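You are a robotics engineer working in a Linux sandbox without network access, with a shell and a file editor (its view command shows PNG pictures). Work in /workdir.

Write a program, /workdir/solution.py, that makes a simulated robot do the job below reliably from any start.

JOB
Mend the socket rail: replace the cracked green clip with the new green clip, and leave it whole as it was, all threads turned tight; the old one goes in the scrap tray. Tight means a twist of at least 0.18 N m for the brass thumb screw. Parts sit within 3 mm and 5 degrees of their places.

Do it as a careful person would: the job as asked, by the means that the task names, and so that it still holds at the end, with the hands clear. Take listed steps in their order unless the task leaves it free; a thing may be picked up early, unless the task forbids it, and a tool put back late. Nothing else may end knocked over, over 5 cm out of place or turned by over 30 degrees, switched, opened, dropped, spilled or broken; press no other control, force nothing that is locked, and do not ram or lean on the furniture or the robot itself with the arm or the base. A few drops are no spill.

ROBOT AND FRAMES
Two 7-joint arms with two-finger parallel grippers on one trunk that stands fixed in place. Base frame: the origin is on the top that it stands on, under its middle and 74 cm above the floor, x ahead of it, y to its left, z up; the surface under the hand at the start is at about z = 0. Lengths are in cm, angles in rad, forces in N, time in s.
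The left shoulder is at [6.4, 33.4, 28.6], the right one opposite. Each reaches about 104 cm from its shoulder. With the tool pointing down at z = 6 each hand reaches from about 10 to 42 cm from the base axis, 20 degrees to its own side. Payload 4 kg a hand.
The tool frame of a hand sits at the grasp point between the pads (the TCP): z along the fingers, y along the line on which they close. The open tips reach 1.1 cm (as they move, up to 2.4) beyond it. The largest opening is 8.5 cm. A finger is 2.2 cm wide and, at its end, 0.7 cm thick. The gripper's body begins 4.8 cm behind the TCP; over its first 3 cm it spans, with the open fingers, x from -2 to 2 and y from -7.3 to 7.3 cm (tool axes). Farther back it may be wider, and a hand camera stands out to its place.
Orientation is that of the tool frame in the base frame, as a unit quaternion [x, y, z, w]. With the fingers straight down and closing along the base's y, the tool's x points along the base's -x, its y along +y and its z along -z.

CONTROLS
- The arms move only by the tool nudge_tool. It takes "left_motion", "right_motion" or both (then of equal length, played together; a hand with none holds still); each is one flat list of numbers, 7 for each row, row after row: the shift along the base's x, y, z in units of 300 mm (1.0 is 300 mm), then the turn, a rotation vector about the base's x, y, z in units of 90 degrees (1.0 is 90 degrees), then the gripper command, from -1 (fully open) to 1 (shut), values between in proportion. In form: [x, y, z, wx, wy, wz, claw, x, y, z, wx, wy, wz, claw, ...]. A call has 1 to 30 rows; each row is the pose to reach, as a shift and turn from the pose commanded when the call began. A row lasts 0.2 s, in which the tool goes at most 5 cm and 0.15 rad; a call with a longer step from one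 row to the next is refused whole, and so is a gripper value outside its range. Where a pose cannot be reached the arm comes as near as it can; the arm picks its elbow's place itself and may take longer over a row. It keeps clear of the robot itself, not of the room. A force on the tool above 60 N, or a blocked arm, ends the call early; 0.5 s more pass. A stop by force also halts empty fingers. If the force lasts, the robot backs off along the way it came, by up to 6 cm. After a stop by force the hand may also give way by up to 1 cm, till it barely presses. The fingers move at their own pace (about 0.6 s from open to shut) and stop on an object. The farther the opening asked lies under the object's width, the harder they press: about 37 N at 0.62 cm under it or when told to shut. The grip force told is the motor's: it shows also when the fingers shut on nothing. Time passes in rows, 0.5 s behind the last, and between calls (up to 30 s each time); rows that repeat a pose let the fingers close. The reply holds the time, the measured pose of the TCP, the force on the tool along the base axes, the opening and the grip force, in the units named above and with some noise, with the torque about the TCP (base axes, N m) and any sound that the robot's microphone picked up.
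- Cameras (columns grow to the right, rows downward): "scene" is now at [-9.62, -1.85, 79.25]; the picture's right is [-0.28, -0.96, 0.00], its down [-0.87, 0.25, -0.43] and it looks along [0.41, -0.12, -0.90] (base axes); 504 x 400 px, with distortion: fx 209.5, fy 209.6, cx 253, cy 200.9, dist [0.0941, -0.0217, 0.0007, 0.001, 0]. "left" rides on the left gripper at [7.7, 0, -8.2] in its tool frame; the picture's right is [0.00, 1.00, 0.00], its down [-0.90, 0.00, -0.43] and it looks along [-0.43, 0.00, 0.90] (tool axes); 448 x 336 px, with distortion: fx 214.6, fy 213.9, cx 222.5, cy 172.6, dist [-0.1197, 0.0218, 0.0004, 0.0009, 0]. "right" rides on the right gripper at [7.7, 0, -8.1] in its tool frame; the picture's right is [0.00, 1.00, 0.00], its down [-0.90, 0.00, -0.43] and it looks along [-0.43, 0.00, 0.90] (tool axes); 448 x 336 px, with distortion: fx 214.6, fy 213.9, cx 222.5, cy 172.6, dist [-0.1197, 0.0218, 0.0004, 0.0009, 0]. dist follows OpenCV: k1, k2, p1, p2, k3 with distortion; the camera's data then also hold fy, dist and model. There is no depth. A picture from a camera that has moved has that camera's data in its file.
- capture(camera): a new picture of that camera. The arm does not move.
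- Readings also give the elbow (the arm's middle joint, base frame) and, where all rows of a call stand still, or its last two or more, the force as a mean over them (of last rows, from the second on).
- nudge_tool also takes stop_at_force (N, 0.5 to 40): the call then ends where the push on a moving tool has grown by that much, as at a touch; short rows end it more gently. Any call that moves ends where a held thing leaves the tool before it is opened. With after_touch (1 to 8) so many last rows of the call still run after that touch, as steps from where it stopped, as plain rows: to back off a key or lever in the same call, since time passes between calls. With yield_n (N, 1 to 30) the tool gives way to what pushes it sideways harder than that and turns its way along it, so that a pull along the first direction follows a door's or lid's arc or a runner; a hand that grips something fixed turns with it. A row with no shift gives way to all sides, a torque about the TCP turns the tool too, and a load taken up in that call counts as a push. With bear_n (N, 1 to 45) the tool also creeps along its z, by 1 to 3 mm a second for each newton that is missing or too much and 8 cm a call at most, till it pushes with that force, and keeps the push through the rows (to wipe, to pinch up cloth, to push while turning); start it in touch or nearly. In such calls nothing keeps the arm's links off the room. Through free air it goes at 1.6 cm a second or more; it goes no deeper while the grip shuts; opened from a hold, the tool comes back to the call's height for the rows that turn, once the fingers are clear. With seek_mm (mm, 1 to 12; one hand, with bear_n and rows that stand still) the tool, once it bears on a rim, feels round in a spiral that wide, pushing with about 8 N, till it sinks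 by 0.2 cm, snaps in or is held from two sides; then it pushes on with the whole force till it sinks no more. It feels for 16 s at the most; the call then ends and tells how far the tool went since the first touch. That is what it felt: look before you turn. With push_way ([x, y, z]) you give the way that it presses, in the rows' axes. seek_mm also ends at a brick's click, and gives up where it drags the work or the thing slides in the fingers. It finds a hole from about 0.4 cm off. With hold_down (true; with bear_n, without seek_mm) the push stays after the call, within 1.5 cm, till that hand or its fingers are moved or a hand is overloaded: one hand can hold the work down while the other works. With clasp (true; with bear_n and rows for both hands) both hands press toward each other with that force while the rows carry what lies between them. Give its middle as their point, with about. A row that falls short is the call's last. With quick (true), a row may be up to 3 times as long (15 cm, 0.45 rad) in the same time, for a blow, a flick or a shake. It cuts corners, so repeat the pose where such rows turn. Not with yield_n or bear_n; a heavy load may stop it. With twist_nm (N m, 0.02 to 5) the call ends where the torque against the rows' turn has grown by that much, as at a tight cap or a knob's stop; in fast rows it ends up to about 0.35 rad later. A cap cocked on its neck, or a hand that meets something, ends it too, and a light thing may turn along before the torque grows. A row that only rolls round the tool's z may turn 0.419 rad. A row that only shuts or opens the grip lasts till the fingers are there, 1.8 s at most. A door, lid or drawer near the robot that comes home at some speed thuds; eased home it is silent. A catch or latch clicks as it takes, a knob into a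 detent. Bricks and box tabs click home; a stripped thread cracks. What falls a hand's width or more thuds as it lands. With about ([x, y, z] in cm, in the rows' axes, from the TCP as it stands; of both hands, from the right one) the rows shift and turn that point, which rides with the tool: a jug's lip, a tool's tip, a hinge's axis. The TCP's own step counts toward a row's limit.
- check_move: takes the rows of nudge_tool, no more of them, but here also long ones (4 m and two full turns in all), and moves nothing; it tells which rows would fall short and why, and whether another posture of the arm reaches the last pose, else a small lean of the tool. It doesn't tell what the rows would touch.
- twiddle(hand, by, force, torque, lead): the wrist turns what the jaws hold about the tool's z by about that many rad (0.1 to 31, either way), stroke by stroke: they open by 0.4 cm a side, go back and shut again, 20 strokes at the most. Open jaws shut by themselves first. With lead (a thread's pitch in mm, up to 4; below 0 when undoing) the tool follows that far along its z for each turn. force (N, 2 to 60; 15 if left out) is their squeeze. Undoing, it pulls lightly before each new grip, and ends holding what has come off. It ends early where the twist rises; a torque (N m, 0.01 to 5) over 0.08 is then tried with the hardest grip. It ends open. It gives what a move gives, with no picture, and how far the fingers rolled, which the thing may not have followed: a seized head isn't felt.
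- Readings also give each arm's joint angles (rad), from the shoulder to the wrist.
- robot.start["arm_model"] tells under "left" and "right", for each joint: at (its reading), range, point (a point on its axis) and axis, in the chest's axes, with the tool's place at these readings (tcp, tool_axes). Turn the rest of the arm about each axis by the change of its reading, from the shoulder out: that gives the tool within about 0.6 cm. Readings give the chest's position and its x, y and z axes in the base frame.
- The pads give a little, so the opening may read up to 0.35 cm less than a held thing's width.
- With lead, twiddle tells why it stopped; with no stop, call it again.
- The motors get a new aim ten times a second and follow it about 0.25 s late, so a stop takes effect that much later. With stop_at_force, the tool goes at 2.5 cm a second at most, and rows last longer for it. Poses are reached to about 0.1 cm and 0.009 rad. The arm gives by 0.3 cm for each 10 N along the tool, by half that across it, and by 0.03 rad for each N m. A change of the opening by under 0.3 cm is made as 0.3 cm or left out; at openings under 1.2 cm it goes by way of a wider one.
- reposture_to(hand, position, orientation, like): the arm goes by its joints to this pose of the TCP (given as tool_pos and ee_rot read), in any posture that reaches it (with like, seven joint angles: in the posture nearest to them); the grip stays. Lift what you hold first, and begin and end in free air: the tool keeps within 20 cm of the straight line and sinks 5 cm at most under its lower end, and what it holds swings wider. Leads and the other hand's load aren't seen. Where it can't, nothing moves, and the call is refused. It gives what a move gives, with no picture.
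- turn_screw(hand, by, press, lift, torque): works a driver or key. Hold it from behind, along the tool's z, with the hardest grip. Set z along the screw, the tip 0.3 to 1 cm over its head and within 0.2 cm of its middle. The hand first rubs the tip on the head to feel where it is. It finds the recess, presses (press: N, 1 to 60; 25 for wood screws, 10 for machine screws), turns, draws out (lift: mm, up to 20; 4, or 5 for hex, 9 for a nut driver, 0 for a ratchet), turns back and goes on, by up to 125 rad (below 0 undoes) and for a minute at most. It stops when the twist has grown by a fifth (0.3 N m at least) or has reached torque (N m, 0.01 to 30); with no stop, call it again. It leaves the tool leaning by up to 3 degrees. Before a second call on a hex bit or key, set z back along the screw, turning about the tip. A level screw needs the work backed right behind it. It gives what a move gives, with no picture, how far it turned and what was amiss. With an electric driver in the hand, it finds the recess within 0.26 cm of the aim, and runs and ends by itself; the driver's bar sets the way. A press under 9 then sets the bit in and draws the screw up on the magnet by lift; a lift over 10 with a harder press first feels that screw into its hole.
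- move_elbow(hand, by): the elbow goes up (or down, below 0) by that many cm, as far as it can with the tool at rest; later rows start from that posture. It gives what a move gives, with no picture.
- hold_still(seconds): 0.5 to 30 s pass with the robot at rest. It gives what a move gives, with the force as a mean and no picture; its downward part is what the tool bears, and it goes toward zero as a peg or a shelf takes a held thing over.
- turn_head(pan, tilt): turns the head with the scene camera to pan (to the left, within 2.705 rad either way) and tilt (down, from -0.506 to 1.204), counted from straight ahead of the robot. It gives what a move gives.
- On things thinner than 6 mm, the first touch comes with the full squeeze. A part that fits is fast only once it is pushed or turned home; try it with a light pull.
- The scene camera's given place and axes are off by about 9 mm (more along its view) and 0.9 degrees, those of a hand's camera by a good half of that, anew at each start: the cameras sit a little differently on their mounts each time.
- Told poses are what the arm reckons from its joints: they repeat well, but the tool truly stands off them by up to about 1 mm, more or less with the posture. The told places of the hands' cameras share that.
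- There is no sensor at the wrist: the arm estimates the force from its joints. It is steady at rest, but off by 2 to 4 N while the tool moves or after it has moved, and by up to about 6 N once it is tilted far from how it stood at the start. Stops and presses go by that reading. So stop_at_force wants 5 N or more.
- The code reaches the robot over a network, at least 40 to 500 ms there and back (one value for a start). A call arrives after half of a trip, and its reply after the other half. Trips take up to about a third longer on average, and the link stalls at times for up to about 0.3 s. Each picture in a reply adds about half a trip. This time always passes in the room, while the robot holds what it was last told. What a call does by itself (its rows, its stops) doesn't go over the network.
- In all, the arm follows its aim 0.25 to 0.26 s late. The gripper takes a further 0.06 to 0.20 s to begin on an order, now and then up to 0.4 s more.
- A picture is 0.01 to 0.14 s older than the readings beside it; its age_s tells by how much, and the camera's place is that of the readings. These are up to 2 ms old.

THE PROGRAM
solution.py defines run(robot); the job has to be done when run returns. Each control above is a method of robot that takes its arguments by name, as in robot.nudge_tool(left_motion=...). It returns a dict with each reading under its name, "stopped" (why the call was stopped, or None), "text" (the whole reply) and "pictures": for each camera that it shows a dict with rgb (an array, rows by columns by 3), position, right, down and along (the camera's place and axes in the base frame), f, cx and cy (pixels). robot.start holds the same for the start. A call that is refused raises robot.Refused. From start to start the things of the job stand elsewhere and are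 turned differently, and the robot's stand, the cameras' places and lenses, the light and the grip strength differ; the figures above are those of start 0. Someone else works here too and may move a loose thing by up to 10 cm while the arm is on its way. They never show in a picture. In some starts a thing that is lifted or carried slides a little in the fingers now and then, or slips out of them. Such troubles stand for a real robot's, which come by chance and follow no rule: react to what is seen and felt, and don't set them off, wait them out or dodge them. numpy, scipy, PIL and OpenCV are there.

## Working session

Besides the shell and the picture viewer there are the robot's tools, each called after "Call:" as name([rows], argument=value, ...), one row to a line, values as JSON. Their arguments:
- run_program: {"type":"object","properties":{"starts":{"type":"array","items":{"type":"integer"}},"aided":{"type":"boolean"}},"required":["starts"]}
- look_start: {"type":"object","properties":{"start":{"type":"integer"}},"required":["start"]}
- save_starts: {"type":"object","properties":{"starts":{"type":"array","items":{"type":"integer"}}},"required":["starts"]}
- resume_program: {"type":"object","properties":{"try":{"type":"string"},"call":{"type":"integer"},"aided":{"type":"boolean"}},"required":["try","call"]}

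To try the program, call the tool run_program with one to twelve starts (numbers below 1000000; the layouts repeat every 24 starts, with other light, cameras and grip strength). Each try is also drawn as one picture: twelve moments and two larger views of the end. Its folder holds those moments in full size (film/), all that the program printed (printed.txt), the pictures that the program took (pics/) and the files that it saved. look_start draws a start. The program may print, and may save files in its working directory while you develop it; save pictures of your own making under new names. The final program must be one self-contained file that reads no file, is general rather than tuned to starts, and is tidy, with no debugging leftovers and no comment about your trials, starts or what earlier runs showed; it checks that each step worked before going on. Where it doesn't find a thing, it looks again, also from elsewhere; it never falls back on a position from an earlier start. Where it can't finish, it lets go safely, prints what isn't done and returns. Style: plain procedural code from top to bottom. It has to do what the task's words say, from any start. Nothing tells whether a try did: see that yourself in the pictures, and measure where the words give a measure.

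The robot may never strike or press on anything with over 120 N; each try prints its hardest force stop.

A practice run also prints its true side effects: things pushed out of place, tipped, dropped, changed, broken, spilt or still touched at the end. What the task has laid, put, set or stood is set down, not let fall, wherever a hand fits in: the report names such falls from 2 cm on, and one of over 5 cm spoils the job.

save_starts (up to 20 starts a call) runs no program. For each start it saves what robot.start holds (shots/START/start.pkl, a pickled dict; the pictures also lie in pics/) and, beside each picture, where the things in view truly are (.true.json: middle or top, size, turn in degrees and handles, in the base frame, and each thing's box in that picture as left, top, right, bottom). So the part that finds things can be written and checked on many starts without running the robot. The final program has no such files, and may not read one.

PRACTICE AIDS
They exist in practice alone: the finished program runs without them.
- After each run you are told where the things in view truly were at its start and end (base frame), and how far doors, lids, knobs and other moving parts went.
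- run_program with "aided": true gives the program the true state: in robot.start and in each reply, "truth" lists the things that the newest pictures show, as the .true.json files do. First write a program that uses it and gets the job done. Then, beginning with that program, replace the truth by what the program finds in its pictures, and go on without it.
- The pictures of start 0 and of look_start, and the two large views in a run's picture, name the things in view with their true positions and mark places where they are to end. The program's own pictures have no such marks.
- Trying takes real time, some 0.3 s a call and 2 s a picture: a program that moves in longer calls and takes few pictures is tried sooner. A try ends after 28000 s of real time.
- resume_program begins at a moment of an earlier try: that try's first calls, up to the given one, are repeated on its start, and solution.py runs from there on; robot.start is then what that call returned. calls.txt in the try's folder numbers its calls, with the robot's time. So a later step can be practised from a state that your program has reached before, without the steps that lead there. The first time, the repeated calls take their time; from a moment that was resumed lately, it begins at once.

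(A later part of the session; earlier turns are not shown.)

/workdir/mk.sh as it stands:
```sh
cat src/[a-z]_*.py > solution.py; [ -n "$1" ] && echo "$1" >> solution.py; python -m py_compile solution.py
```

```bash
cd /workdir && tail -22 runs/044_start516/calls.txt | cut -c1-260; grep -n "move_elbow" -B14 -A6 src/c_motion.py
```

```text
277 656.7 s nudge_tool
278 658.6 s nudge_tool
279 659.6 s nudge_tool
280 663.2 s nudge_tool
281 665.0 s nudge_tool
282 667.7 s nudge_tool
283 675.4 s twiddle
284 680.1 s nudge_tool
285 683.7 s nudge_tool
286 747.0 s twiddle
287 751.7 s nudge_tool
288 756.2 s nudge_tool
289 757.0 s move_elbow
290 808.9 s twiddle
291 813.6 s nudge_tool
292 816.2 s nudge_tool
293 817.0 s move_elbow
294 851.9 s twiddle
295 857.4 s nudge_tool
296 861.5 s nudge_tool
297 863.1 s nudge_tool
298 864.9 s nudge_tool
115-
116-def glide(w, hand, goal, step=2.0, **options):
117-    return follow(w, hand, line(where(w, hand), goal, step), **options)
118-
119-
120-def set_jaws(w, hand, opening):
121-    if opening != w.jaws[hand]:
122-        follow(w, hand, [where(w, hand)] * 3, opening)
123-
124-
125-def raise_elbow(w, hand):
126-    """The elbow swings out as the tool rolls; bring it back up to where the ways are planned for."""
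127-    sag = elbow_for(hand, where(w, hand)[None])[0] - w.told[hand + '_elbow']
128-    if norm(sag) > 8:
129:        w.told = w.robot.move_elbow(hand=hand, by=sag[2])
130-
131-
132-def sweep(hand, keys, step):
133-    """Tool poses along the legs between key poses, which are given as the arm sees them, with a halt at each."""
134-    legs = [keys[:1]]
135-    for a, b in zip(keys, keys[1:]):
```

View /workdir/runs/044_start516/film.png

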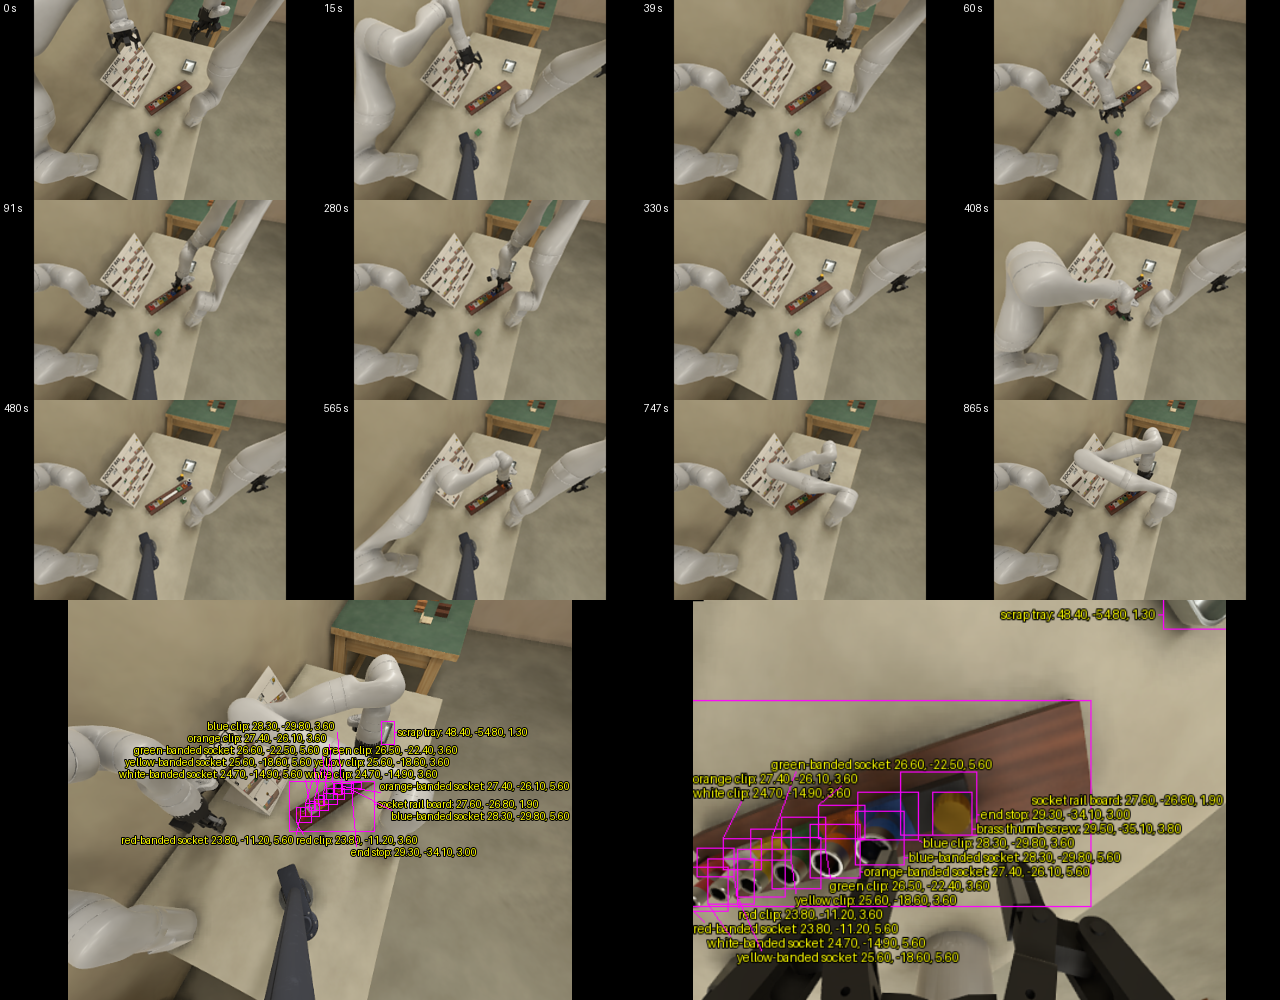

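```bash
cd /workdir && cat src/c_motion.py
```

```text
# ---------------------------------------------------------------- moving

def to_arm(hand, tools):
    """Tool poses as their arm sees them: the wrist's bearing and distance, the TCP's height, pitch, lean and roll."""
    x, y, _ = (tools[:, :3, 3] - WRIST * tools[:, :3, 2] - SHOULDER[hand]).T
    angles = Rotation.from_matrix((pose(yaw=-np.arctan2(y, x)) @ tools @ DOWN)[:, :3, :3]).as_euler('YXZ')
    return np.c_[np.arctan2(y, x), np.hypot(x, y), tools[:, 2, 3], angles]


def from_arm(hand, values):
    tools = pose(z=values[:, 2], yaw=values[:, 0])
    wrist = SHOULDER[hand][:2] + values[:, 1:2] * tools[:, :2, 0]
    tools[:, :3, :3] = tools[:, :3, :3] @ Rotation.from_euler('YXZ', values[:, 3:]).as_matrix() @ DOWN[:3, :3]
    tools[:, :2, 3] = wrist + WRIST * tools[:, :2, 2]
    return tools


def stretch(hand, tools):
    return norm(tools[:, :3, 3] - WRIST * tools[:, :3, 2] - SHOULDER[hand], axis=1)


def elbow_for(hand, tools):
    """Where the elbow is at these tool poses when it stands as high as it can."""
    x, y, z = (tools[:, :3, 3] - WRIST * tools[:, :3, 2] - SHOULDER[hand]).T
    span = stretch(hand, tools)
    rise = np.arccos(np.clip((UPPER_ARM ** 2 + span ** 2 - FOREARM ** 2) / (2 * UPPER_ARM * span), -1, 1))
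    return SHOULDER[hand] + UPPER_ARM * pose(yaw=np.arctan2(y, x), pitch=-rise - np.arcsin(z / span))[:, :3, 0]


def way_to(w, hand, tools):
    """How much work it is to get the hand to these poses, the other hand's making way included."""
    change = to_arm(hand, tools) - to_arm(hand, where(w, hand)[None])
    return abs(change) @ (0.2, 0.005, 0.005, 0.2, 0.2, 0.2) + (0 if w.parked[OTHER[hand]] else 0.7)


def room_around(w, points, fixed, ignore=None):
    """The distance from points to the nearest of the fixed solids and the things, save what `ignore` carries."""
    solids = [(solid.middle, solid) for solid in fixed]
    for name in w.on:
        if not rides(w, name, ignore):
            place = where(w, name)
            solids += [(place @ solid.middle, solid) for solid in SHAPES[name]]
    flat = np.ascontiguousarray(points.reshape(-1, 3).T)
    room = np.full(flat.shape[1], np.inf)
    for middle, solid in solids:
        beyond = np.maximum(abs(middle[:3, :3].T @ (flat - middle[:3, 3:])) - solid.half[:, None], 0)
        room = np.minimum(room, np.sqrt((beyond * beyond).sum(0)) - solid.skin)
    return room.reshape(points.shape[:-1])


def hand_balls(opening):
    """The hand as balls in the tool frame: x, y, z, radius."""
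    y, z = opening / 2, finger_reach(opening)
    side = np.array([(0.8, y + 0.35, z - 0.3, 0.35), (-0.8, y + 0.35, z - 0.3, 0.35), (0, y + 0.7, z - 1.6, 0.8),
                     (0, y + 0.7, z - 3, 0.9), (1.2, y + 0.6, z - 4.7, 0.9), (-1.2, y + 0.6, z - 4.7, 0.9),
                     (0, y + 2, z - 5.6, 1.4), (0, 5.2, -8, 1.8), (5.5, 2.5, -17, 3)])
    middle = [(0, 0, -10.5, 4.3), (0, 0, -15, 4.6), (0, 0, -20, 4.6), (0, 0, -25, 4.8), (7.7, 0, -9.5, 2.5),
              (6, 0, -12.5, 2.5)]
    return np.vstack([side, side * (1, -1, 1, 1), middle])


def load_balls(w, hand):
    """What the hand holds, as balls in the tool frame."""
    lattice = grid((-1, 0, 1), (-1, 0, 1), (-1, 1))
    points = [point for name in riders(w, hand) for solid in SHAPES[name]
              for point in apply(inv(where(w, hand)) @ where(w, name) @ solid.middle, lattice * solid.half)]
    return np.c_[np.reshape(points, (-1, 3)), np.zeros(len(points))]


def clearance(w, hand, tools, balls, ignore=None, alone=False):
    """For each tool pose, the room round the arm and the hand's balls; below 0 where it collides or can't reach."""
    shoulder, span = SHOULDER[hand], stretch(hand, tools)
    bearing, _, _, _, lean, roll = to_arm(hand, tools).T
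    wrist, elbow = tools[:, :3, 3] - WRIST * tools[:, :3, 2], elbow_for(hand, tools)
    elbow_ahead = np.sum((elbow - shoulder) * pose(yaw=bearing)[:, :3, 0], 1)
    result = np.min([3 * (span - 24.6), 3 * (72.9 - span), 30 * (2.85 - abs(bearing)), elbow_ahead - 1,
                     30 * (2.85 - abs(roll) - abs(lean)), np.sum((wrist - elbow) * tools[:, :3, 2], 1) + 12], 0)
    able = result > -8
    wrist, elbow, along = wrist[able, None], elbow[able, None], np.linspace(0, 1, 6)[:, None]
    points = np.concatenate([apply(tools[able], balls[:, :3]), wrist + along * (elbow - wrist),
                             elbow + along[1:4] * (shoulder - elbow)], 1)
    radii = np.r_[balls[:, 3], [6] * 9]
    fixed = TRUNK + [HEAD] + ([] if alone else arm_solids(w, OTHER[hand]))
    room = np.min([room_around(w, points, fixed, ignore or hand),
                   points[..., 2], (w.wall_offsets - points[..., :2] @ w.wall_normals.T).min(2)], 0)
    result[able] = np.minimum(result[able], (room - radii).min(1))
    return result


def follow(w, hand, tools, opening=None, **options):
    """Send the tool through poses, one a row. False if the arm was stopped or fell short."""
    if opening is not None:
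        w.jaws[hand] = opening
    for first in range(0, len(tools), 20):
        start, part = where(w, hand), np.asarray(tools)[first:first + 20]
        turns = Rotation.from_matrix(part[:, :3, :3] @ start[:3, :3].T).as_rotvec()
        rows = np.c_[(part[:, :3, 3] - start[:3, 3]) / 30, turns / (np.pi / 2),
                     np.full(len(part), 1 - 2 * w.jaws[hand] / WIDE_OPEN)]
        w.told = w.robot.nudge_tool(**{hand + '_motion': np.vstack([rows, rows[-1]]).ravel().tolist()}, **options)
        if w.told['stopped'] or not near(where(w, hand), part[-1], 0.6, 0.05):
            return False
    return True


def line(start, goal, step):
    distance, angle = apart(start, goal)
    share = np.linspace(0, 1, int(max(distance / step, angle / 0.12)) + 2)[1:, None]
    turn = Rotation.from_matrix(goal[:3, :3] @ start[:3, :3].T).as_rotvec()
    tools = pose(*(start[:3, 3] + share * (goal[:3, 3] - start[:3, 3])).T)
    tools[:, :3, :3] = Rotation.from_rotvec(share * turn).as_matrix() @ start[:3, :3]
    return tools


def glide(w, hand, goal, step=2.0, **options):
    return follow(w, hand, line(where(w, hand), goal, step), **options)


def set_jaws(w, hand, opening):
    if opening != w.jaws[hand]:
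        follow(w, hand, [where(w, hand)] * 3, opening)


def raise_elbow(w, hand):
    """The elbow swings out as the tool rolls; bring it back up to where the ways are planned for."""
    sag = elbow_for(hand, where(w, hand)[None])[0] - w.told[hand + '_elbow']
    if norm(sag) > 8:
        w.told = w.robot.move_elbow(hand=hand, by=sag[2])


def sweep(hand, keys, step):
    """Tool poses along the legs between key poses, which are given as the arm sees them, with a halt at each."""
    legs = [keys[:1]]
    for a, b in zip(keys, keys[1:]):
        rough = from_arm(hand, np.linspace(a, b, 6))
        distance, angle = apart(rough[1:], rough[:-1])
        count = 5 * max(distance.max() / step, angle.max() / min(0.13, 0.08 * step))
        if count > 0.02:
            legs += [np.linspace(a, b, int(count) + 2)[1:], [b]]
    return from_arm(hand, np.vstack(legs + [keys[-1]]))


def route(w, hand, start, goal, opening):
    """Key poses of a short and low free way from start to goal, or None. Legs are checked only as they are needed."""
    ends = np.array([start, goal])
    a, b = to_arm(hand, ends)
    balls = np.vstack([hand_balls(opening), load_balls(w, hand)])
    margin, height_cost = (1.0, 0.3) if riders(w, hand) else (1.5, 0.01)
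    room = clearance(w, hand, ends, balls)
    if room[1] < -0.1:
        return None

    def free(tools):
        gone = norm(tools[:, None, :2, 3] - ends[:, :2, 3], axis=2)
        wanted = (np.minimum(room / 2, room - 0.05) + gone * margin / 8).min(1)
        return clearance(w, hand, tools, balls) >= np.minimum(wanted, margin)

    chance = np.random.default_rng(0)
    keys = a + chance.random((500, 6)) * (b - a) + chance.normal(size=(500, 6)) * (0.25, 9, 0, 0.15, 0.1, 0.6)
    keys = np.r_[[a, b] * 11, keys * (1, 1, 0, 1, 1, 1)]
    lifts = np.resize(np.repeat((0, 1.2, 2.4, 4, 6, 8, 11, 15, 20, 26, 34), 2), len(keys))
    keys[:, 2] = np.maximum(keys[:, 2], min(a[2], b[2]) + lifts)
    keys = keys[free(from_arm(hand, keys)) & (keys[:, 1] > 15) & (abs(keys[:, 5]) < np.pi)]
    heights = keys[:, 2] - keys[:, 2].min()
    costs = norm((keys[:, None] - keys) * (40, 1, 1, 30, 30, 10), axis=2)
    costs = 5 + costs * (1 + height_cost * np.maximum(heights[:, None], heights))
    for _ in range(700):
        towards_goal = dijkstra(costs.T.copy(), indices=1, return_predecessors=True)[1]
        path = [0]
        while towards_goal[path[-1]] >= 0:
            path.append(towards_goal[path[-1]])
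        blocked = [leg for leg in zip(path, path[1:]) if not free(sweep(hand, keys[[*leg]], 1.2)).all()]
        if not blocked:
            return keys[path] if len(path) > 1 else None
        for leg in blocked:
            costs[leg] = np.inf
            costs[[*leg]] += 1
    return None


def travel(w, hand, goal, opening=None):
    """Take the hand, and what it holds, round everything to a pose. False if it didn't get there."""
    opening = opening or w.jaws[hand]
    if opening < w.jaws[hand] and where(w, hand)[2, 3] > 12:
        set_jaws(w, hand, opening)
    keys = route(w, hand, where(w, hand), goal, w.told[hand + '_gripper_width'])
    w.parked[hand] = False
    if keys is None:
        return False
    tools = sweep(hand, keys, 2.0 if riders(w, hand) else 4.0)
    for part in np.array_split(tools, len(tools) // 9 + 1):
        if not follow(w, hand, part):
            return False
        raise_elbow(w, hand)
    set_jaws(w, hand, opening)
    return True


def park(w, hand):
    """Take a hand as far out of the other's way as the room allows."""
    if w.parked[hand]:
        return
    tools = from_arm(hand, grid(np.arange(-1.5, 1.6, 0.25), (26, 36), (16, 32), [0], [0], [0]))
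    work = np.vstack([corners(w, name)[:, :2] for name in ('board', 'tray', 'new') if name in w.on])
    swept = np.linspace(work, SHOULDER[OTHER[hand]][:2], 8).reshape(-1, 2)
    away = norm(tools[:, None, :2, 3] - swept, axis=2).min(1)
    room = clearance(w, hand, tools, hand_balls(WIDE_OPEN))
    merit = np.minimum(away, 32) / 4 + np.minimum(room, 3) / 4 - way_to(w, hand, tools)
    if not any(room[k] > 0.6 and travel(w, hand, tools[k]) for k in np.argsort(-merit)):
        raise RuntimeError(f'the {hand} hand finds no way to a resting place')
    w.parked[hand] = True


def visit(w, point, distance, hands=HANDS, skip=0, shun=()):
    """Bring a hand's camera over a point on the table, far from the shunned viewpoints. Gives the hand, or None."""
    yaw, pitch = grid(np.arange(12) * np.pi / 6, (-0.5, -0.25, 0, 0.25, 0.5, 0.75)).T
    tools = pose(*point[:2], 2, yaw, -pitch) @ DOWN @ pose(z=-distance)
    eyes = apply(tools, [(7.7, 0, -8.2)])
    sight = eyes + np.linspace(0, 0.85, 12)[:, None] * ((*point[:2], 2) - eyes)
    open_sight = np.minimum(room_around(w, sight, TRUNK).min(1), 3)
    novelty = np.min([norm(eyes[:, 0] - viewpoint, axis=1) for viewpoint in shun], 0, initial=25) / 2
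    options = []
    for hand in hands:
        room = np.clip(clearance(w, hand, tools, hand_balls(WIDE_OPEN), alone=True) - 0.6, 0, 4)
        cramped = np.maximum(32 - stretch(hand, tools), 0) / 8
        cost = way_to(w, hand, tools) + abs(pitch - 0.25) + cramped - open_sight - novelty - room / 2
        options += [(cost[k], hand, k) for k in np.flatnonzero(room)]
    for _, hand, k in sorted(options)[skip:skip + 4]:
        park(w, OTHER[hand])
        if travel(w, hand, tools[k], WIDE_OPEN):
            return hand
    return None
```

```bash
cd /workdir && cat src/z_dev.py && bash mk.sh && cat tw.sh
```

```text
# ================= DEV HOOKS (logging only) =================
import pickle, os, sys, traceback, time
_LOG = open('log.txt', 'w', buffering=1); _N = [0]; _T = {}; _W = [None]
_TN = {'board': 'socket rail board', 'cracked': 'cracked green clip', 'new': 'green clip', 'stop': 'end stop', 'screw': 'brass thumb screw',
       **{c: c + ' clip' for c in ('red', 'white', 'yellow', 'orange', 'blue')}, **{c + ' socket': c + '-banded socket' for c in SOCKETS}}
def _log(*a):
    print('%6.1f' % (_W[0].told['t'] if _W[0] else 0), *a, file=_LOG)
def _r(v, n=2):
    return np.round(np.asarray(v, float), n).tolist()
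def _err(w, name):
    if name not in w.on: return ''
    P = where(w, name); rel = inv(where(w, 'board')) @ P if 'board' in w.on and name != 'board' else P
    s = 'at %s y%.1f' % (_r(rel[:3, 3]), np.degrees(yaw_of(rel))) + (' lean%.0f' % np.degrees(lean_of(P)) if lean_of(P) > .01 else '')
    t = _T.get(_TN.get(name))
    if t:
        c = corners(w, name); m = P[:3, 3] + P[:3, 2] * max(x.corners[:, 2].max() for x in SHAPES[name]) / 2
        s += ' ERR %s dz %.2f dyaw %.1f tilt %s' % (_r(m[:2] - t['centre'][:2]), c[:, 2].min() - t['foot_top_z'][0], (np.degrees(yaw_of(P)) - t['yaw'] + 90) % 180 - 90, t['tilt'])
    return s
def _swing(told, h):
    T = where(SimpleNamespace(told=told), h); a = T[:3, 3] - WRIST * T[:3, 2] - SHOULDER[h]; a /= norm(a)
    e = np.array(told[h + '_elbow']) - SHOULDER[h]; s = np.cross([0, 0, 1], a); s /= norm(s)
    return np.degrees(np.arctan2(e @ s, e @ np.cross(a, s)))
class _Spy:
    def __init__(s, r): s.r = r; s.start = r.start; s.Refused = r.Refused; s.n = 0
    def __getattr__(s, k):
        def call(**a):
            out = getattr(s.r, k)(**a); s.n += 1
            if k == 'capture':
                t = out.get('truth') or []
                _T.clear(); _T.update({x['name']: x for x in (t.get('things', t) if isinstance(t, dict) else t)})
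                s.pic = out['pictures'][a['camera']]
                return out
            h = a.get('hand') or ('left' if 'left_motion' in a else 'right')
            extra = [x for x in out['text'].split('\n') if not x.startswith(('left_', 'right_', 't:', 'chest', 'head', 'truth', 'left joints allow', 'right joints allow'))]
            who = [f.name for f in traceback.extract_stack()[-7:-1] if f.name not in ('follow', 'wrapped', 'glide')][-2:]
            if h + '_tool_pos' in out:
                print('%6.1f' % out['t'], '   #%d' % s.n, k[:5], h[0], '/'.join(who), _r(out[h + '_tool_pos']), 'f', _r(out[h + '_ft_force'], 1), 'w', out[h + '_gripper_width'], out[h + '_grip_force'],
                  'sw%.0f' % _swing(out, h), 'q7 %.2f' % out[h + '_joint angles'][6], ('STOP ' + out['stopped']) if out['stopped'] else '', ('!! ' + str(extra)) if extra else '', file=_LOG)
            return out
        return call
def _wrap(name, before=None, after=None):
    f = globals().get(name)
    if f is None: return
    def wrapped(w, *a, **k):
        _W[0] = w
        if before: before(w, *a, **k)
        r = f(w, *a, **k)
        if after: after(r, w, *a, **k)
        return r
    globals()[name] = wrapped
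def _state(w):
    d = {k: v for k, v in vars(w).items() if k != 'robot'}; d['told'] = {k: v for k, v in w.told.items() if k != 'pictures'}
    return d
def _cap(r, w, camera):
    _N[0] += 1; os.makedirs('v', exist_ok=True)
    pickle.dump(dict(w=_state(w), pic=dict(w.robot.pic), camera=camera, truth=dict(_T), call=w.robot.n), open('v/%03d.pkl' % _N[0], 'wb'))
_wrap('capture', None, _cap)
def _extra(r, w, hand, opening):
    if w.told[hand + '_grip_force'] > 8: capture(w, hand); _log('  inhand v%d' % _N[0])
_wrap('set_jaws', None, _extra)
_SUP = []
_wrap('fit', None, lambda r, w, *a, **k: _SUP.append(round(float(r[1]), 2)))
_wrap('see', lambda *a, **k: _SUP.clear(), lambda r, w, view, name, *a, **k: _log('  see v%d' % _N[0], view.camera[0], name, 'ok' if r else 'MISS', _SUP, _err(w, name)))
_wrap('calibrate', None, lambda r, w, hand, *a: _log('calibrate', hand, r, _r(w.trim[hand][:3, 3]), _r(np.degrees(Rotation.from_matrix(w.trim[hand][:3, :3]).as_rotvec()))))
_wrap('route', None, lambda r, w, hand, *a: r is None and _log('NOROUTE', hand))
_wrap('follow', None, lambda r, w, hand, tools, *a, **k: (not r or apart(where(w, hand), tools[-1])[0] > .15) and _log('SHORT' if not r else 'off', _r(apart(where(w, hand), tools[-1]), 3)))
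_wrap('approach', None, lambda r, w, name, *a, **k: _log('approach', name, r and (r.hand, round(np.degrees(yaw_of(r.grasp))), round(np.degrees(np.arcsin(r.grasp[2, 0]))))))
_wrap('holding', None, lambda r, w, grip: r or _log('NOTHELD', grip.name, w.told[grip.hand + '_gripper_width']))
def _lie(r, w, views, name):
    P = r[0]; t = _T.get(_TN[name]); m = P[:3, 3] + P[:3, 2] * max(x.corners[:, 2].max() for x in SHAPES[name]) / 2
    _log('LIE v%d' % _N[0], name, 'score %.3f' % r[1], _r(m), 'lean %.0f yaw %.0f' % (np.degrees(lean_of(P)), np.degrees(yaw_of(P))), 'TRUE', t and (t['centre'], t['tilt'], t['yaw']))
_wrap('lie_of', None, _lie)
for _n in ('search', 'carry', 'slide', 'recover'):
    _wrap(_n, lambda w, name, *a, _n=_n, **k: _log(_n.upper(), name))
def _step(title, f):
    def g(w):
        _W[0] = w; _log('STEP', title, 'call', w.robot.n); pickle.dump(_state(w), open('state%d.pkl' % w.robot.n, 'wb')); f(w)
    return title, g
STEPS = [_step(*s) for s in STEPS]
_run = run
def run(robot):
    try:
        if robot.start['t'] > 1:
            import glob
            for f in sorted(glob.glob('/workdir/runs/*/state*.pkl'))[::-1]:
                d = pickle.load(open(f, 'rb'))
                if abs(d['told']['t'] - robot.start['t']) < 8 and all(norm(np.subtract(d['told'][h + '_tool_pos'], robot.start[h + '_tool_pos'])) < .3 for h in HANDS): break
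            else: print('no state'); return
            title = [l for l in open(os.path.dirname(f) + '/log.txt') if 'STEP' in l and l.split()[-1] == f.split('state')[-1][:-4]][0]
            k = [t in title for t, _ in STEPS].index(True); d.pop('told')
            STEPS[:k] = [('load', lambda w: vars(w).update(d))]
        _run(_Spy(robot))
    except Exception: print(traceback.format_exc()[-900:])
# compact twiddle history
for d in "$@"; do echo -n "$d: "; grep '#[0-9]* twidd\|unscrew \[\|STEP tighten' runs/${d/_/_start}/log.txt | python -c "
import sys,re
for l in sys.stdin:
    if 'STEP' in l: print('||',end=' ');continue
    m=re.search(r'rolled: ([-\d.]+)',l)
    if m: print('%.1f'%float(m[1])+('OFF' if 'come off' in l else 'T' if 'rose to' in l else 'HARD' if 'too hard' in l else '?' if 'STOP' in l else ''),end=' ')
    else: print('pull(%s)'%re.search(r'f \[.*?, .*?, (.*?)\]',l)[1],end=' ')
print()"; done
```

```bash
cd /workdir && for s in 039_start50{0..9} 039_start51{0,1} 044_start51{2..9} 044_start52{0..3}; do echo "$s $(grep -c move_elbow runs/$s/calls.txt) $(grep -n -A0 move_elbow runs/$s/calls.txt | cut -d: -f1 | tr '\n' ' ') | tw $(grep -n twiddle runs/$s/calls.txt | cut -d: -f1 | tr '\n' ' ')"; done
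```

```text
039_start500 9 16 -- 18 -- 62 -- 64 -- 144 -- 146 -- 321 -- 377 -- 380  | tw 46 49 52 55 318 322 323 324 328 330 347 350 351 352 355 357 374 378 381 382 383 
039_start501 6 11 -- 33 -- 35 -- 42 -- 71 -- 73  | tw 55 58 61 64 255 258 261 264 267 
039_start502 4 29 -- 54 -- 93 -- 126  | tw 38 41 44 47 258 261 264 267 270 
039_start503 9 5 -- 30 -- 32 -- 38 -- 44 -- 125 -- 127 -- 134 -- 168  | tw 52 55 58 61 254 257 260 263 266 
039_start504 3 10 -- 49 -- 53  | tw 43 46 50 54 245 248 251 254 257 
039_start505 2 56 -- 151  | tw 40 43 46 49 236 239 242 245 248 
039_start506 7 57 -- 102 -- 104 -- 106 -- 119 -- 121 -- 132  | tw 41 44 47 50 251 254 257 260 263 
039_start507 5 18 -- 76 -- 80 -- 84 -- 98  | tw 39 42 45 48 261 264 267 270 272 
039_start508 6 10 -- 17 -- 50 -- 150 -- 160 -- 162  | tw 44 47 51 54 244 247 250 253 256 
039_start509 13 15 -- 59 -- 82 -- 84 -- 124 -- 133 -- 168 -- 170 -- 172 -- 198 -- 200 -- 267 -- 271  | tw 43 46 49 52 261 264 268 272 275 
039_start510 2 61 -- 183  | tw 45 48 51 54 295 298 301 304 307 
039_start511 1 58  | tw 42 45 48 51 239 242 245 248 251 
044_start512 4 13 -- 24 -- 116 -- 157  | tw 45 48 51 54 286 289 292 295 297 
044_start513 0  | tw 37 40 43 46 258 261 264 267 269 
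044_start514 5 56 -- 59 -- 194 -- 196 -- 243  | tw 40 43 46 49 281 284 287 290 293 
044_start515 4 13 -- 17 -- 19 -- 114  | tw 47 49 52 55 269 275 278 281 283 
044_start516 9 14 -- 16 -- 30 -- 32 -- 34 -- 36 -- 39 -- 289 -- 293  | tw 48 51 54 57 283 286 290 294 
044_start517 6 22 -- 61 -- 63 -- 70 -- 239 -- 243  | tw 45 48 51 54 230 236 240 244 246 
044_start518 14 15 -- 18 -- 20 -- 63 -- 86 -- 88 -- 170 -- 172 -- 196 -- 198 -- 200 -- 263 -- 267 -- 271  | tw 46 49 52 55 260 264 268 272 275 
044_start519 6 14 -- 30 -- 33 -- 52 -- 107 -- 159  | tw 44 46 49 53 250 252 255 258 261 263 
044_start520 4 57 -- 59 -- 66 -- 155  | tw 41 43 46 49 246 249 252 255 257 
044_start521 1 54  | tw 39 41 44 47 237 240 243 246 249 
044_start522 12 134 -- 136 -- 138 -- 155 -- 185 -- 187 -- 198 -- 200 -- 202 -- 304 -- 308 -- 312  | tw 47 50 53 56 301 305 309 313 315 
044_start523 12 11 -- 18 -- 20 -- 23 -- 66 -- 68 -- 141 -- 184 -- 187 -- 195 -- 203 -- 217  | tw 50 53 56 59 332 338 341 344 346 
```

Call:
run_program(starts=[516], aided=true)

```text
start 516: the program ran to its end; ended at 845 s after 292 calls; force stops 0; side effects: none; picture: runs/045_start516/film.png
truly, at the start (base frame, cm): socket rail board middle [27.7, -26.8, 1.9], turned -76.0 degrees; red clip middle [23.8, -11.2, 3.6], turned -76.0 degrees; red-banded socket middle [23.8, -11.2, 5.6], turned -76.0 degrees; white clip middle [24.7, -14.8, 3.6], turned -76.0 degrees; white-banded socket middle [24.7, -14.8, 5.6], turned -76.0 degrees; yellow clip middle [25.6, -18.5, 3.6], turned -76.0 degrees; yellow-banded socket middle [25.6, -18.5, 5.6], turned -76.0 degrees; green clip middle [6.4, -9.0, 1.4], turned -67.0 degrees; green-banded socket middle [26.6, -22.2, 5.6], turned -76.0 degrees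; orange clip middle [27.5, -25.9, 3.6], turned -76.0 degrees; orange-banded socket middle [27.5, -25.9, 5.6], turned -76.0 degrees; blue clip middle [28.5, -29.6, 3.6], turned -76.0 degrees; blue-banded socket middle [28.5, -29.6, 5.6], turned -76.0 degrees; end stop middle [29.6, -33.9, 3.0], turned -76.0 degrees; brass thumb screw middle [29.8, -35.0, 3.8], turned -76.0 degrees; cracked green clip middle [26.6, -22.2, 3.6], turned -76.0 degrees
truly, at the end (base frame, cm): socket rail board middle [27.5, -26.9, 1.9], turned -77.0 degrees; red clip middle [23.8, -11.2, 3.6], turned -76.0 degrees; red-banded socket middle [23.8, -11.2, 5.6], turned -76.0 degrees; white clip middle [24.7, -14.9, 3.6], turned -76.0 degrees; white-banded socket middle [24.7, -14.9, 5.6], turned -76.0 degrees; yellow clip middle [25.5, -18.6, 3.6], turned -76.0 degrees; yellow-banded socket middle [25.5, -18.6, 5.6], turned -76.0 degrees; green clip middle [26.5, -22.4, 3.6], turned -76.0 degrees; green-banded socket middle [26.5, -22.4, 5.6], turned -75.0 degrees; orange clip middle [27.4, -26.1, 3.6], turned -76.0 degrees; orange-banded socket middle [27.4, -26.1, 5.6], turned -76.0 degrees; blue clip middle [28.2, -29.8, 3.6], turned -76.0 degrees; blue-banded socket middle [28.2, -29.8, 5.6], turned -76.0 degrees; end stop middle [29.3, -34.2, 3.0], turned -76.0 degrees; brass thumb screw middle [29.5, -35.2, 3.8], turned 66.0 degrees; cracked green clip middle [48.6, -55.0, 1.8], turned -45.0 degrees
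The socket rail is mended.
```

```bash
cd /workdir && sed -n '/STEP undo/,/STEP set the end/p' runs/045_start516/log.txt | grep -v "see v\|inhand" | cut -c1-230; echo; sed -n '/STEP tighten/,$p' runs/045_start516/log.txt | grep -v "see v\|inhand" | cut -c1-230
```

```text
  59.8 STEP undo the thumb screw call 39
  61.9    #40 nudge r travel/set_jaws [12.07, -9.15, 12.56] f [-1.8, 1.4, 0.7] w 3.88 0.0 sw-9 q7 2.50  
  63.9    #41 nudge r approach/travel [25.75, -20.86, 12.47] f [-1.4, -1.1, -1.2] w 3.88 0.0 sw-3 q7 2.55  
  65.8    #42 nudge r approach/travel [29.82, -34.96, 12.47] f [-0.3, 0.1, -1.3] w 3.88 0.0 sw1 q7 2.50  
  67.0    #44 nudge r take/approach [29.78, -35.11, 12.48] f [-1.5, -0.9, 0.1] w 3.88 0.1 sw1 q7 2.45  
  70.4    #45 nudge r take/approach [29.72, -35.18, 6.38] f [-2.6, 0.0, 0.0] w 3.88 0.1 sw1 q7 2.54  
  70.4 approach screw ('right', -150, 0)
  72.1    #46 nudge r take/set_jaws [29.85, -35.12, 6.45] f [0.8, 1.1, 0.8] w 2.65 38.1 sw1 q7 2.55  
  72.1 off [0.159, 0.007]
  89.8    #48 twidd r unscrew/twiddle [29.73, -35.02, 6.43] f [-1.3, -1.0, 0.3] w 3.88 0.1 sw-18 q7 2.47  !! ['fingers rolled: -2.007', 'strokes: 3']
  94.6    #49 nudge r twiddle/wind_wrist [29.72, -34.98, 6.5] f [-1.9, 1.1, -2.4] w 3.88 0.1 sw-3 q7 1.00  
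  98.4    #50 nudge r twiddle/wind_wrist [29.76, -35.09, 6.4] f [-2.9, 0.4, 0.5] w 3.88 0.1 sw8 q7 -0.08  
 157.3    #51 twidd r unscrew/twiddle [29.68, -35.08, 6.55] f [-1.9, -0.3, -0.2] w 3.85 0.1 sw-13 q7 1.29  !! ['fingers rolled: -12.008', 'strokes: 5']
 162.1    #52 nudge r twiddle/wind_wrist [29.7, -35.09, 6.56] f [-2.0, -0.4, -0.2] w 3.85 0.1 sw1 q7 -0.13  
 163.9    #53 nudge r twiddle/wind_wrist [29.67, -35.08, 6.55] f [-0.3, -1.1, -0.1] w 3.85 0.0 sw4 q7 -0.50  
 223.2    #54 twidd r unscrew/twiddle [29.63, -34.99, 6.71] f [-1.0, -0.9, -1.4] w 3.88 0.0 sw-13 q7 1.07  !! ['fingers rolled: -12.008', 'strokes: 5']
 227.9    #55 nudge r twiddle/wind_wrist [29.62, -34.96, 6.73] f [-2.0, -0.3, 0.3] w 3.88 0.0 sw1 q7 -0.35  
 229.3    #56 nudge r twiddle/wind_wrist [29.62, -35.0, 6.74] f [-1.7, 0.3, 0.3] w 3.88 0.0 sw3 q7 -0.58  
 277.5    #57 twidd r unscrew/twiddle [29.59, -35.06, 6.84] f [-0.1, -0.6, -0.3] w 3.85 0.1 sw-12 q7 0.76 STOP the twist at the wrist rose to the torque asked for !! ['fingers rolled: -8.325', 'strokes: 5', 'stopped: the twist at 
 279.3    #58 nudge r unscrew/set_jaws [29.59, -35.06, 6.85] f [0.0, -0.5, -0.3] w 2.55 38.5 sw-12 q7 0.75  
 281.3    #60 nudge r undo_screw/unscrew [29.59, -35.02, 7.38] f [-0.6, 0.3, -2.1] w 2.55 38.5 sw-12 q7 0.78  
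 283.7    #61 nudge r undo_screw/push_screw [30.24, -37.92, 7.39] f [-1.4, 0.2, -1.5] w 2.55 38.0 sw-13 q7 0.89  
 285.5    #62 nudge r undo_screw/push_screw [30.37, -37.95, 7.04] f [-1.0, 0.4, -0.4] w 2.55 38.4 sw-12 q7 0.87  
 287.2    #63 nudge r withdraw/set_jaws [30.4, -37.95, 6.9] f [-1.7, 0.8, 0.1] w 3.92 0.0 sw-12 q7 0.86  
 288.8    #64 nudge r leave_screw/withdraw [30.33, -37.88, 12.97] f [-1.6, 0.0, -1.5] w 3.92 0.2 sw-11 q7 1.13  
 291.8    #65 nudge r leave_screw/wind_wrist [30.34, -37.89, 12.97] f [-2.4, -1.6, -1.0] w 3.92 0.0 sw-7 q7 0.14  
 291.8 SEARCH board
 294.2    #66 nudge r visit/travel [37.01, -26.84, 19.56] f [-1.3, -1.3, 0.0] w 3.92 0.0 sw-16 q7 -0.32  
 295.9    #67 nudge r travel/set_jaws [37.01, -26.84, 19.56] f [-1.3, -1.3, -0.1] w 8.53 0.1 sw-16 q7 -0.32  
 297.7    #69 nudge r visit/travel [36.13, -26.85, 17.83] f [1.1, -1.1, -0.9] w 8.53 0.0 sw-16 q7 -0.33  
 297.7 STEP set the end stop aside call 70

 585.4 STEP tighten the thumb screw call 248
 588.3    #249 nudge l <genexpr>/travel [27.45, -15.41, 14.32] f [3.1, 1.5, -1.1] w 4.72 0.0 sw6 q7 0.16  
 590.2    #250 nudge l <genexpr>/travel [28.36, 2.36, 15.2] f [1.1, 0.7, 0.4] w 4.72 0.0 sw2 q7 0.10  
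 592.2    #251 nudge l <genexpr>/travel [25.01, 15.2, 15.99] f [3.5, -1.4, -0.9] w 4.72 0.1 sw1 q7 0.02  
 593.8    #252 nudge r travel/set_jaws [8.63, -68.92, 15.97] f [-1.6, -1.2, 0.1] w 3.88 0.1 sw-6 q7 -0.12  
 596.0    #253 nudge r approach/travel [26.56, -55.64, 14.42] f [-1.9, -0.7, -0.6] w 3.88 0.1 sw-10 q7 -0.29  
 598.1    #254 nudge r approach/travel [31.09, -40.19, 13.07] f [-1.0, 0.5, -1.0] w 3.88 0.1 sw-12 q7 -0.45  
 599.4    #256 nudge r take/approach [31.11, -40.2, 13.0] f [-1.8, 0.7, -1.2] w 3.88 0.0 sw-12 q7 -0.41  
 602.6    #257 nudge r take/approach [31.02, -40.16, 7.03] f [-0.6, -1.0, -0.6] w 3.88 0.0 sw-13 q7 -0.64  
 602.6 approach screw ('right', 60, 0)
 604.8    #258 nudge r take/set_jaws [31.06, -40.18, 7.06] f [-1.3, 0.4, -0.3] w 2.55 38.1 sw-13 q7 -0.63  
 605.9    #260 nudge r g/tighten_screw [31.04, -40.19, 7.34] f [-0.6, 0.1, -0.1] w 2.55 38.4 sw-13 q7 -0.62  
 609.4    #261 nudge r tighten_screw/push_screw [29.57, -35.2, 7.39] f [-1.5, -0.4, -1.5] w 2.55 38.2 sw-11 q7 -0.79  
 611.2    #262 nudge r tighten_screw/push_screw [29.59, -35.11, 6.96] f [-2.0, 0.4, 1.2] w 2.55 38.4 sw-11 q7 -0.82  
 614.0    #263 nudge r tighten_screw/screw_in [29.56, -35.14, 6.94] f [-2.6, -0.6, 7.0] w 2.55 38.2 sw-5 q7 -1.49  
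 621.6    #264 twidd r screw_in/twiddle [29.63, -35.13, 6.7] f [-0.5, 0.0, -0.6] w 3.8 0.0 sw13 q7 -2.52  !! ['fingers rolled: 2.007', 'strokes: 2']
 626.4    #265 nudge r twiddle/wind_wrist [29.64, -35.08, 6.74] f [-2.6, -0.5, -0.2] w 3.8 0.1 sw-0 q7 -0.99  
 630.2    #266 nudge r twiddle/wind_wrist [29.56, -35.13, 6.66] f [-0.8, 0.0, -1.1] w 3.8 0.0 sw-12 q7 0.13  
 679.9    #267 twidd r screw_in/twiddle [29.56, -35.13, 6.58] f [-2.0, -0.2, -0.6] w 3.85 0.0 sw9 q7 -1.29  !! ['fingers rolled: 12.008', 'strokes: 5']
 684.7    #268 nudge r twiddle/wind_wrist [29.59, -35.15, 6.59] f [-2.2, -0.8, 1.5] w 3.85 0.0 sw-5 q7 0.16  
 686.4    #269 nudge r twiddle/wind_wrist [29.51, -35.17, 6.59] f [-0.7, 0.3, -1.5] w 3.85 0.0 sw-8 q7 0.54  
 739.8    #270 twidd r screw_in/twiddle [29.51, -35.26, 6.52] f [-0.8, -0.8, -1.7] w 3.85 0.1 sw121 q7 -3.06  !! ['fingers rolled: 12.008', 'strokes: 5']
 744.6    #271 nudge r twiddle/wind_wrist [29.6, -35.18, 6.48] f [-1.2, -0.3, 0.0] w 3.85 0.1 sw94 q7 -0.98  
 749.2    #272 nudge r twiddle/wind_wrist [29.59, -35.25, 6.47] f [-2.2, -0.9, -1.7] w 3.85 0.0 sw74 q7 1.18  
 752.6    #273 move_ r wind_wrist/raise_elbow [29.59, -35.28, 6.52] f [-1.6, 0.8, -0.1] w 3.85 0.2 sw11 q7 0.30  
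 803.6    #274 twidd r screw_in/twiddle [29.55, -35.11, 6.53] f [-2.6, -0.5, -1.0] w 3.8 0.0 sw121 q7 -0.24 STOP the twist at the wrist rose to the torque asked for !! ['fingers rolled: 4.643', 'strokes: 7', 'stopped: the twist at
 807.6    #275 nudge r twiddle/wind_wrist [29.6, -35.08, 6.54] f [-2.8, 0.3, 0.4] w 3.8 0.0 sw95 q7 1.31  
 811.7    #276 move_ r wind_wrist/raise_elbow [29.58, -35.12, 6.56] f [-2.6, -0.9, 0.3] w 3.8 0.1 sw11 q7 0.30  
 823.6    #277 twidd r screw_in/twiddle [29.55, -35.2, 6.55] f [-0.6, -1.6, -0.3] w 3.85 0.1 sw13 q7 0.14 STOP the twist at the wrist rose to the torque asked for !! ['fingers rolled: 0.017', 'strokes: 2', 'stopped: the twist at t
 824.9    #278 nudge r withdraw/set_jaws [29.55, -35.2, 6.55] f [-0.6, -1.7, -0.3] w 3.85 0.1 sw13 q7 0.14  
 826.5    #279 nudge r leave_screw/withdraw [29.49, -35.2, 12.56] f [-2.8, 0.2, -1.4] w 3.8 0.0 sw10 q7 -0.24  
 828.0    #280 nudge r leave_screw/wind_wrist [29.54, -35.22, 12.51] f [-1.9, 0.0, 0.4] w 3.8 0.1 sw9 q7 -0.03  
 828.0 STEP check the rail call 280
 828.0 SEARCH board
 829.8    #281 nudge r visit/travel [34.62, -30.0, 17.2] f [-0.1, -0.1, -0.4] w 3.8 0.0 sw17 q7 0.13  
 831.1    #282 move_ r travel/raise_elbow [34.61, -30.04, 17.22] f [-0.4, 1.1, 0.3] w 3.8 0.1 sw12 q7 0.04  
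 832.6    #283 nudge r visit/travel [37.18, -26.88, 19.58] f [-2.2, -0.2, 0.9] w 3.8 0.1 sw13 q7 0.10  
 834.4    #284 nudge r travel/set_jaws [37.18, -26.88, 19.57] f [-2.3, -0.3, 0.9] w 8.53 0.0 sw13 q7 0.10  
 836.2    #286 nudge r visit/travel [36.06, -26.92, 17.76] f [-0.9, -1.2, 1.4] w 8.53 0.0 sw13 q7 0.10  
 836.2 STEP take the hands clear call 287
 838.5    #288 nudge r <genexpr>/travel [36.04, -44.65, 17.21] f [-1.8, -0.2, 0.9] w 8.53 0.1 sw17 q7 0.23  
 839.7    #289 move_ r travel/raise_elbow [36.02, -44.64, 17.2] f [-1.1, 0.1, 0.7] w 8.53 0.1 sw11 q7 0.14  
 841.8    #290 nudge r <genexpr>/travel [23.14, -62.81, 16.47] f [0.1, 0.2, 0.3] w 8.53 0.1 sw15 q7 0.29  
 843.8    #291 nudge r <genexpr>/travel [8.57, -68.9, 16.02] f [-1.0, 0.1, 0.2] w 8.53 0.1 sw18 q7 0.41  
 845.1    #292 move_ r travel/raise_elbow [8.6, -68.9, 16.02] f [-2.1, 0.4, -0.1] w 8.53 0.1 sw12 q7 0.28  
```

```bash
cd /workdir && diff <(cut -d' ' -f1,4 runs/044_start516/calls.txt) <(cut -d' ' -f1,4 runs/045_start516/calls.txt) | head -5; ls runs/044_start516/ runs/044_start516/pics | head -20; ls runs/044_start516/pics | tail -8; sed -n 255,283p runs/044_start516/calls.txt
```

```text
20,23c20,23
< 20 capture
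< 21 nudge_tool
< 22 capture
< 23 nudge_tool
runs/044_start516/:
calls.txt
film
film.png
pics
printed.txt
solution.py

runs/044_start516/pics:
000_left.json
000_left.png
000_right.json
000_right.png
000_scene.json
000_scene.png
003_scene.json
003_scene.png
012_left.json
012_left.png
022_right.json
293_left.json
293_left.png
298_left.json
298_left.png
299_left.json
299_left.png
306_right.json
306_right.png
255 623.3 s nudge_tool
256 623.3 s capture
257 624.4 s nudge_tool
258 627.8 s nudge_tool
259 630.0 s nudge_tool
260 631.5 s nudge_tool
261 633.1 s nudge_tool
262 633.2 s capture
263 634.3 s nudge_tool
264 636.4 s nudge_tool
265 638.0 s nudge_tool
266 639.8 s nudge_tool
267 639.8 s capture
268 640.0 s capture
269 642.5 s nudge_tool
270 644.5 s nudge_tool
271 646.4 s nudge_tool
272 648.0 s nudge_tool
273 650.2 s nudge_tool
274 652.3 s nudge_tool
275 652.4 s capture
276 653.5 s nudge_tool
277 656.7 s nudge_tool
278 658.6 s nudge_tool
279 659.6 s nudge_tool
280 663.2 s nudge_tool
281 665.0 s nudge_tool
282 667.7 s nudge_tool
283 675.4 s twiddle
```

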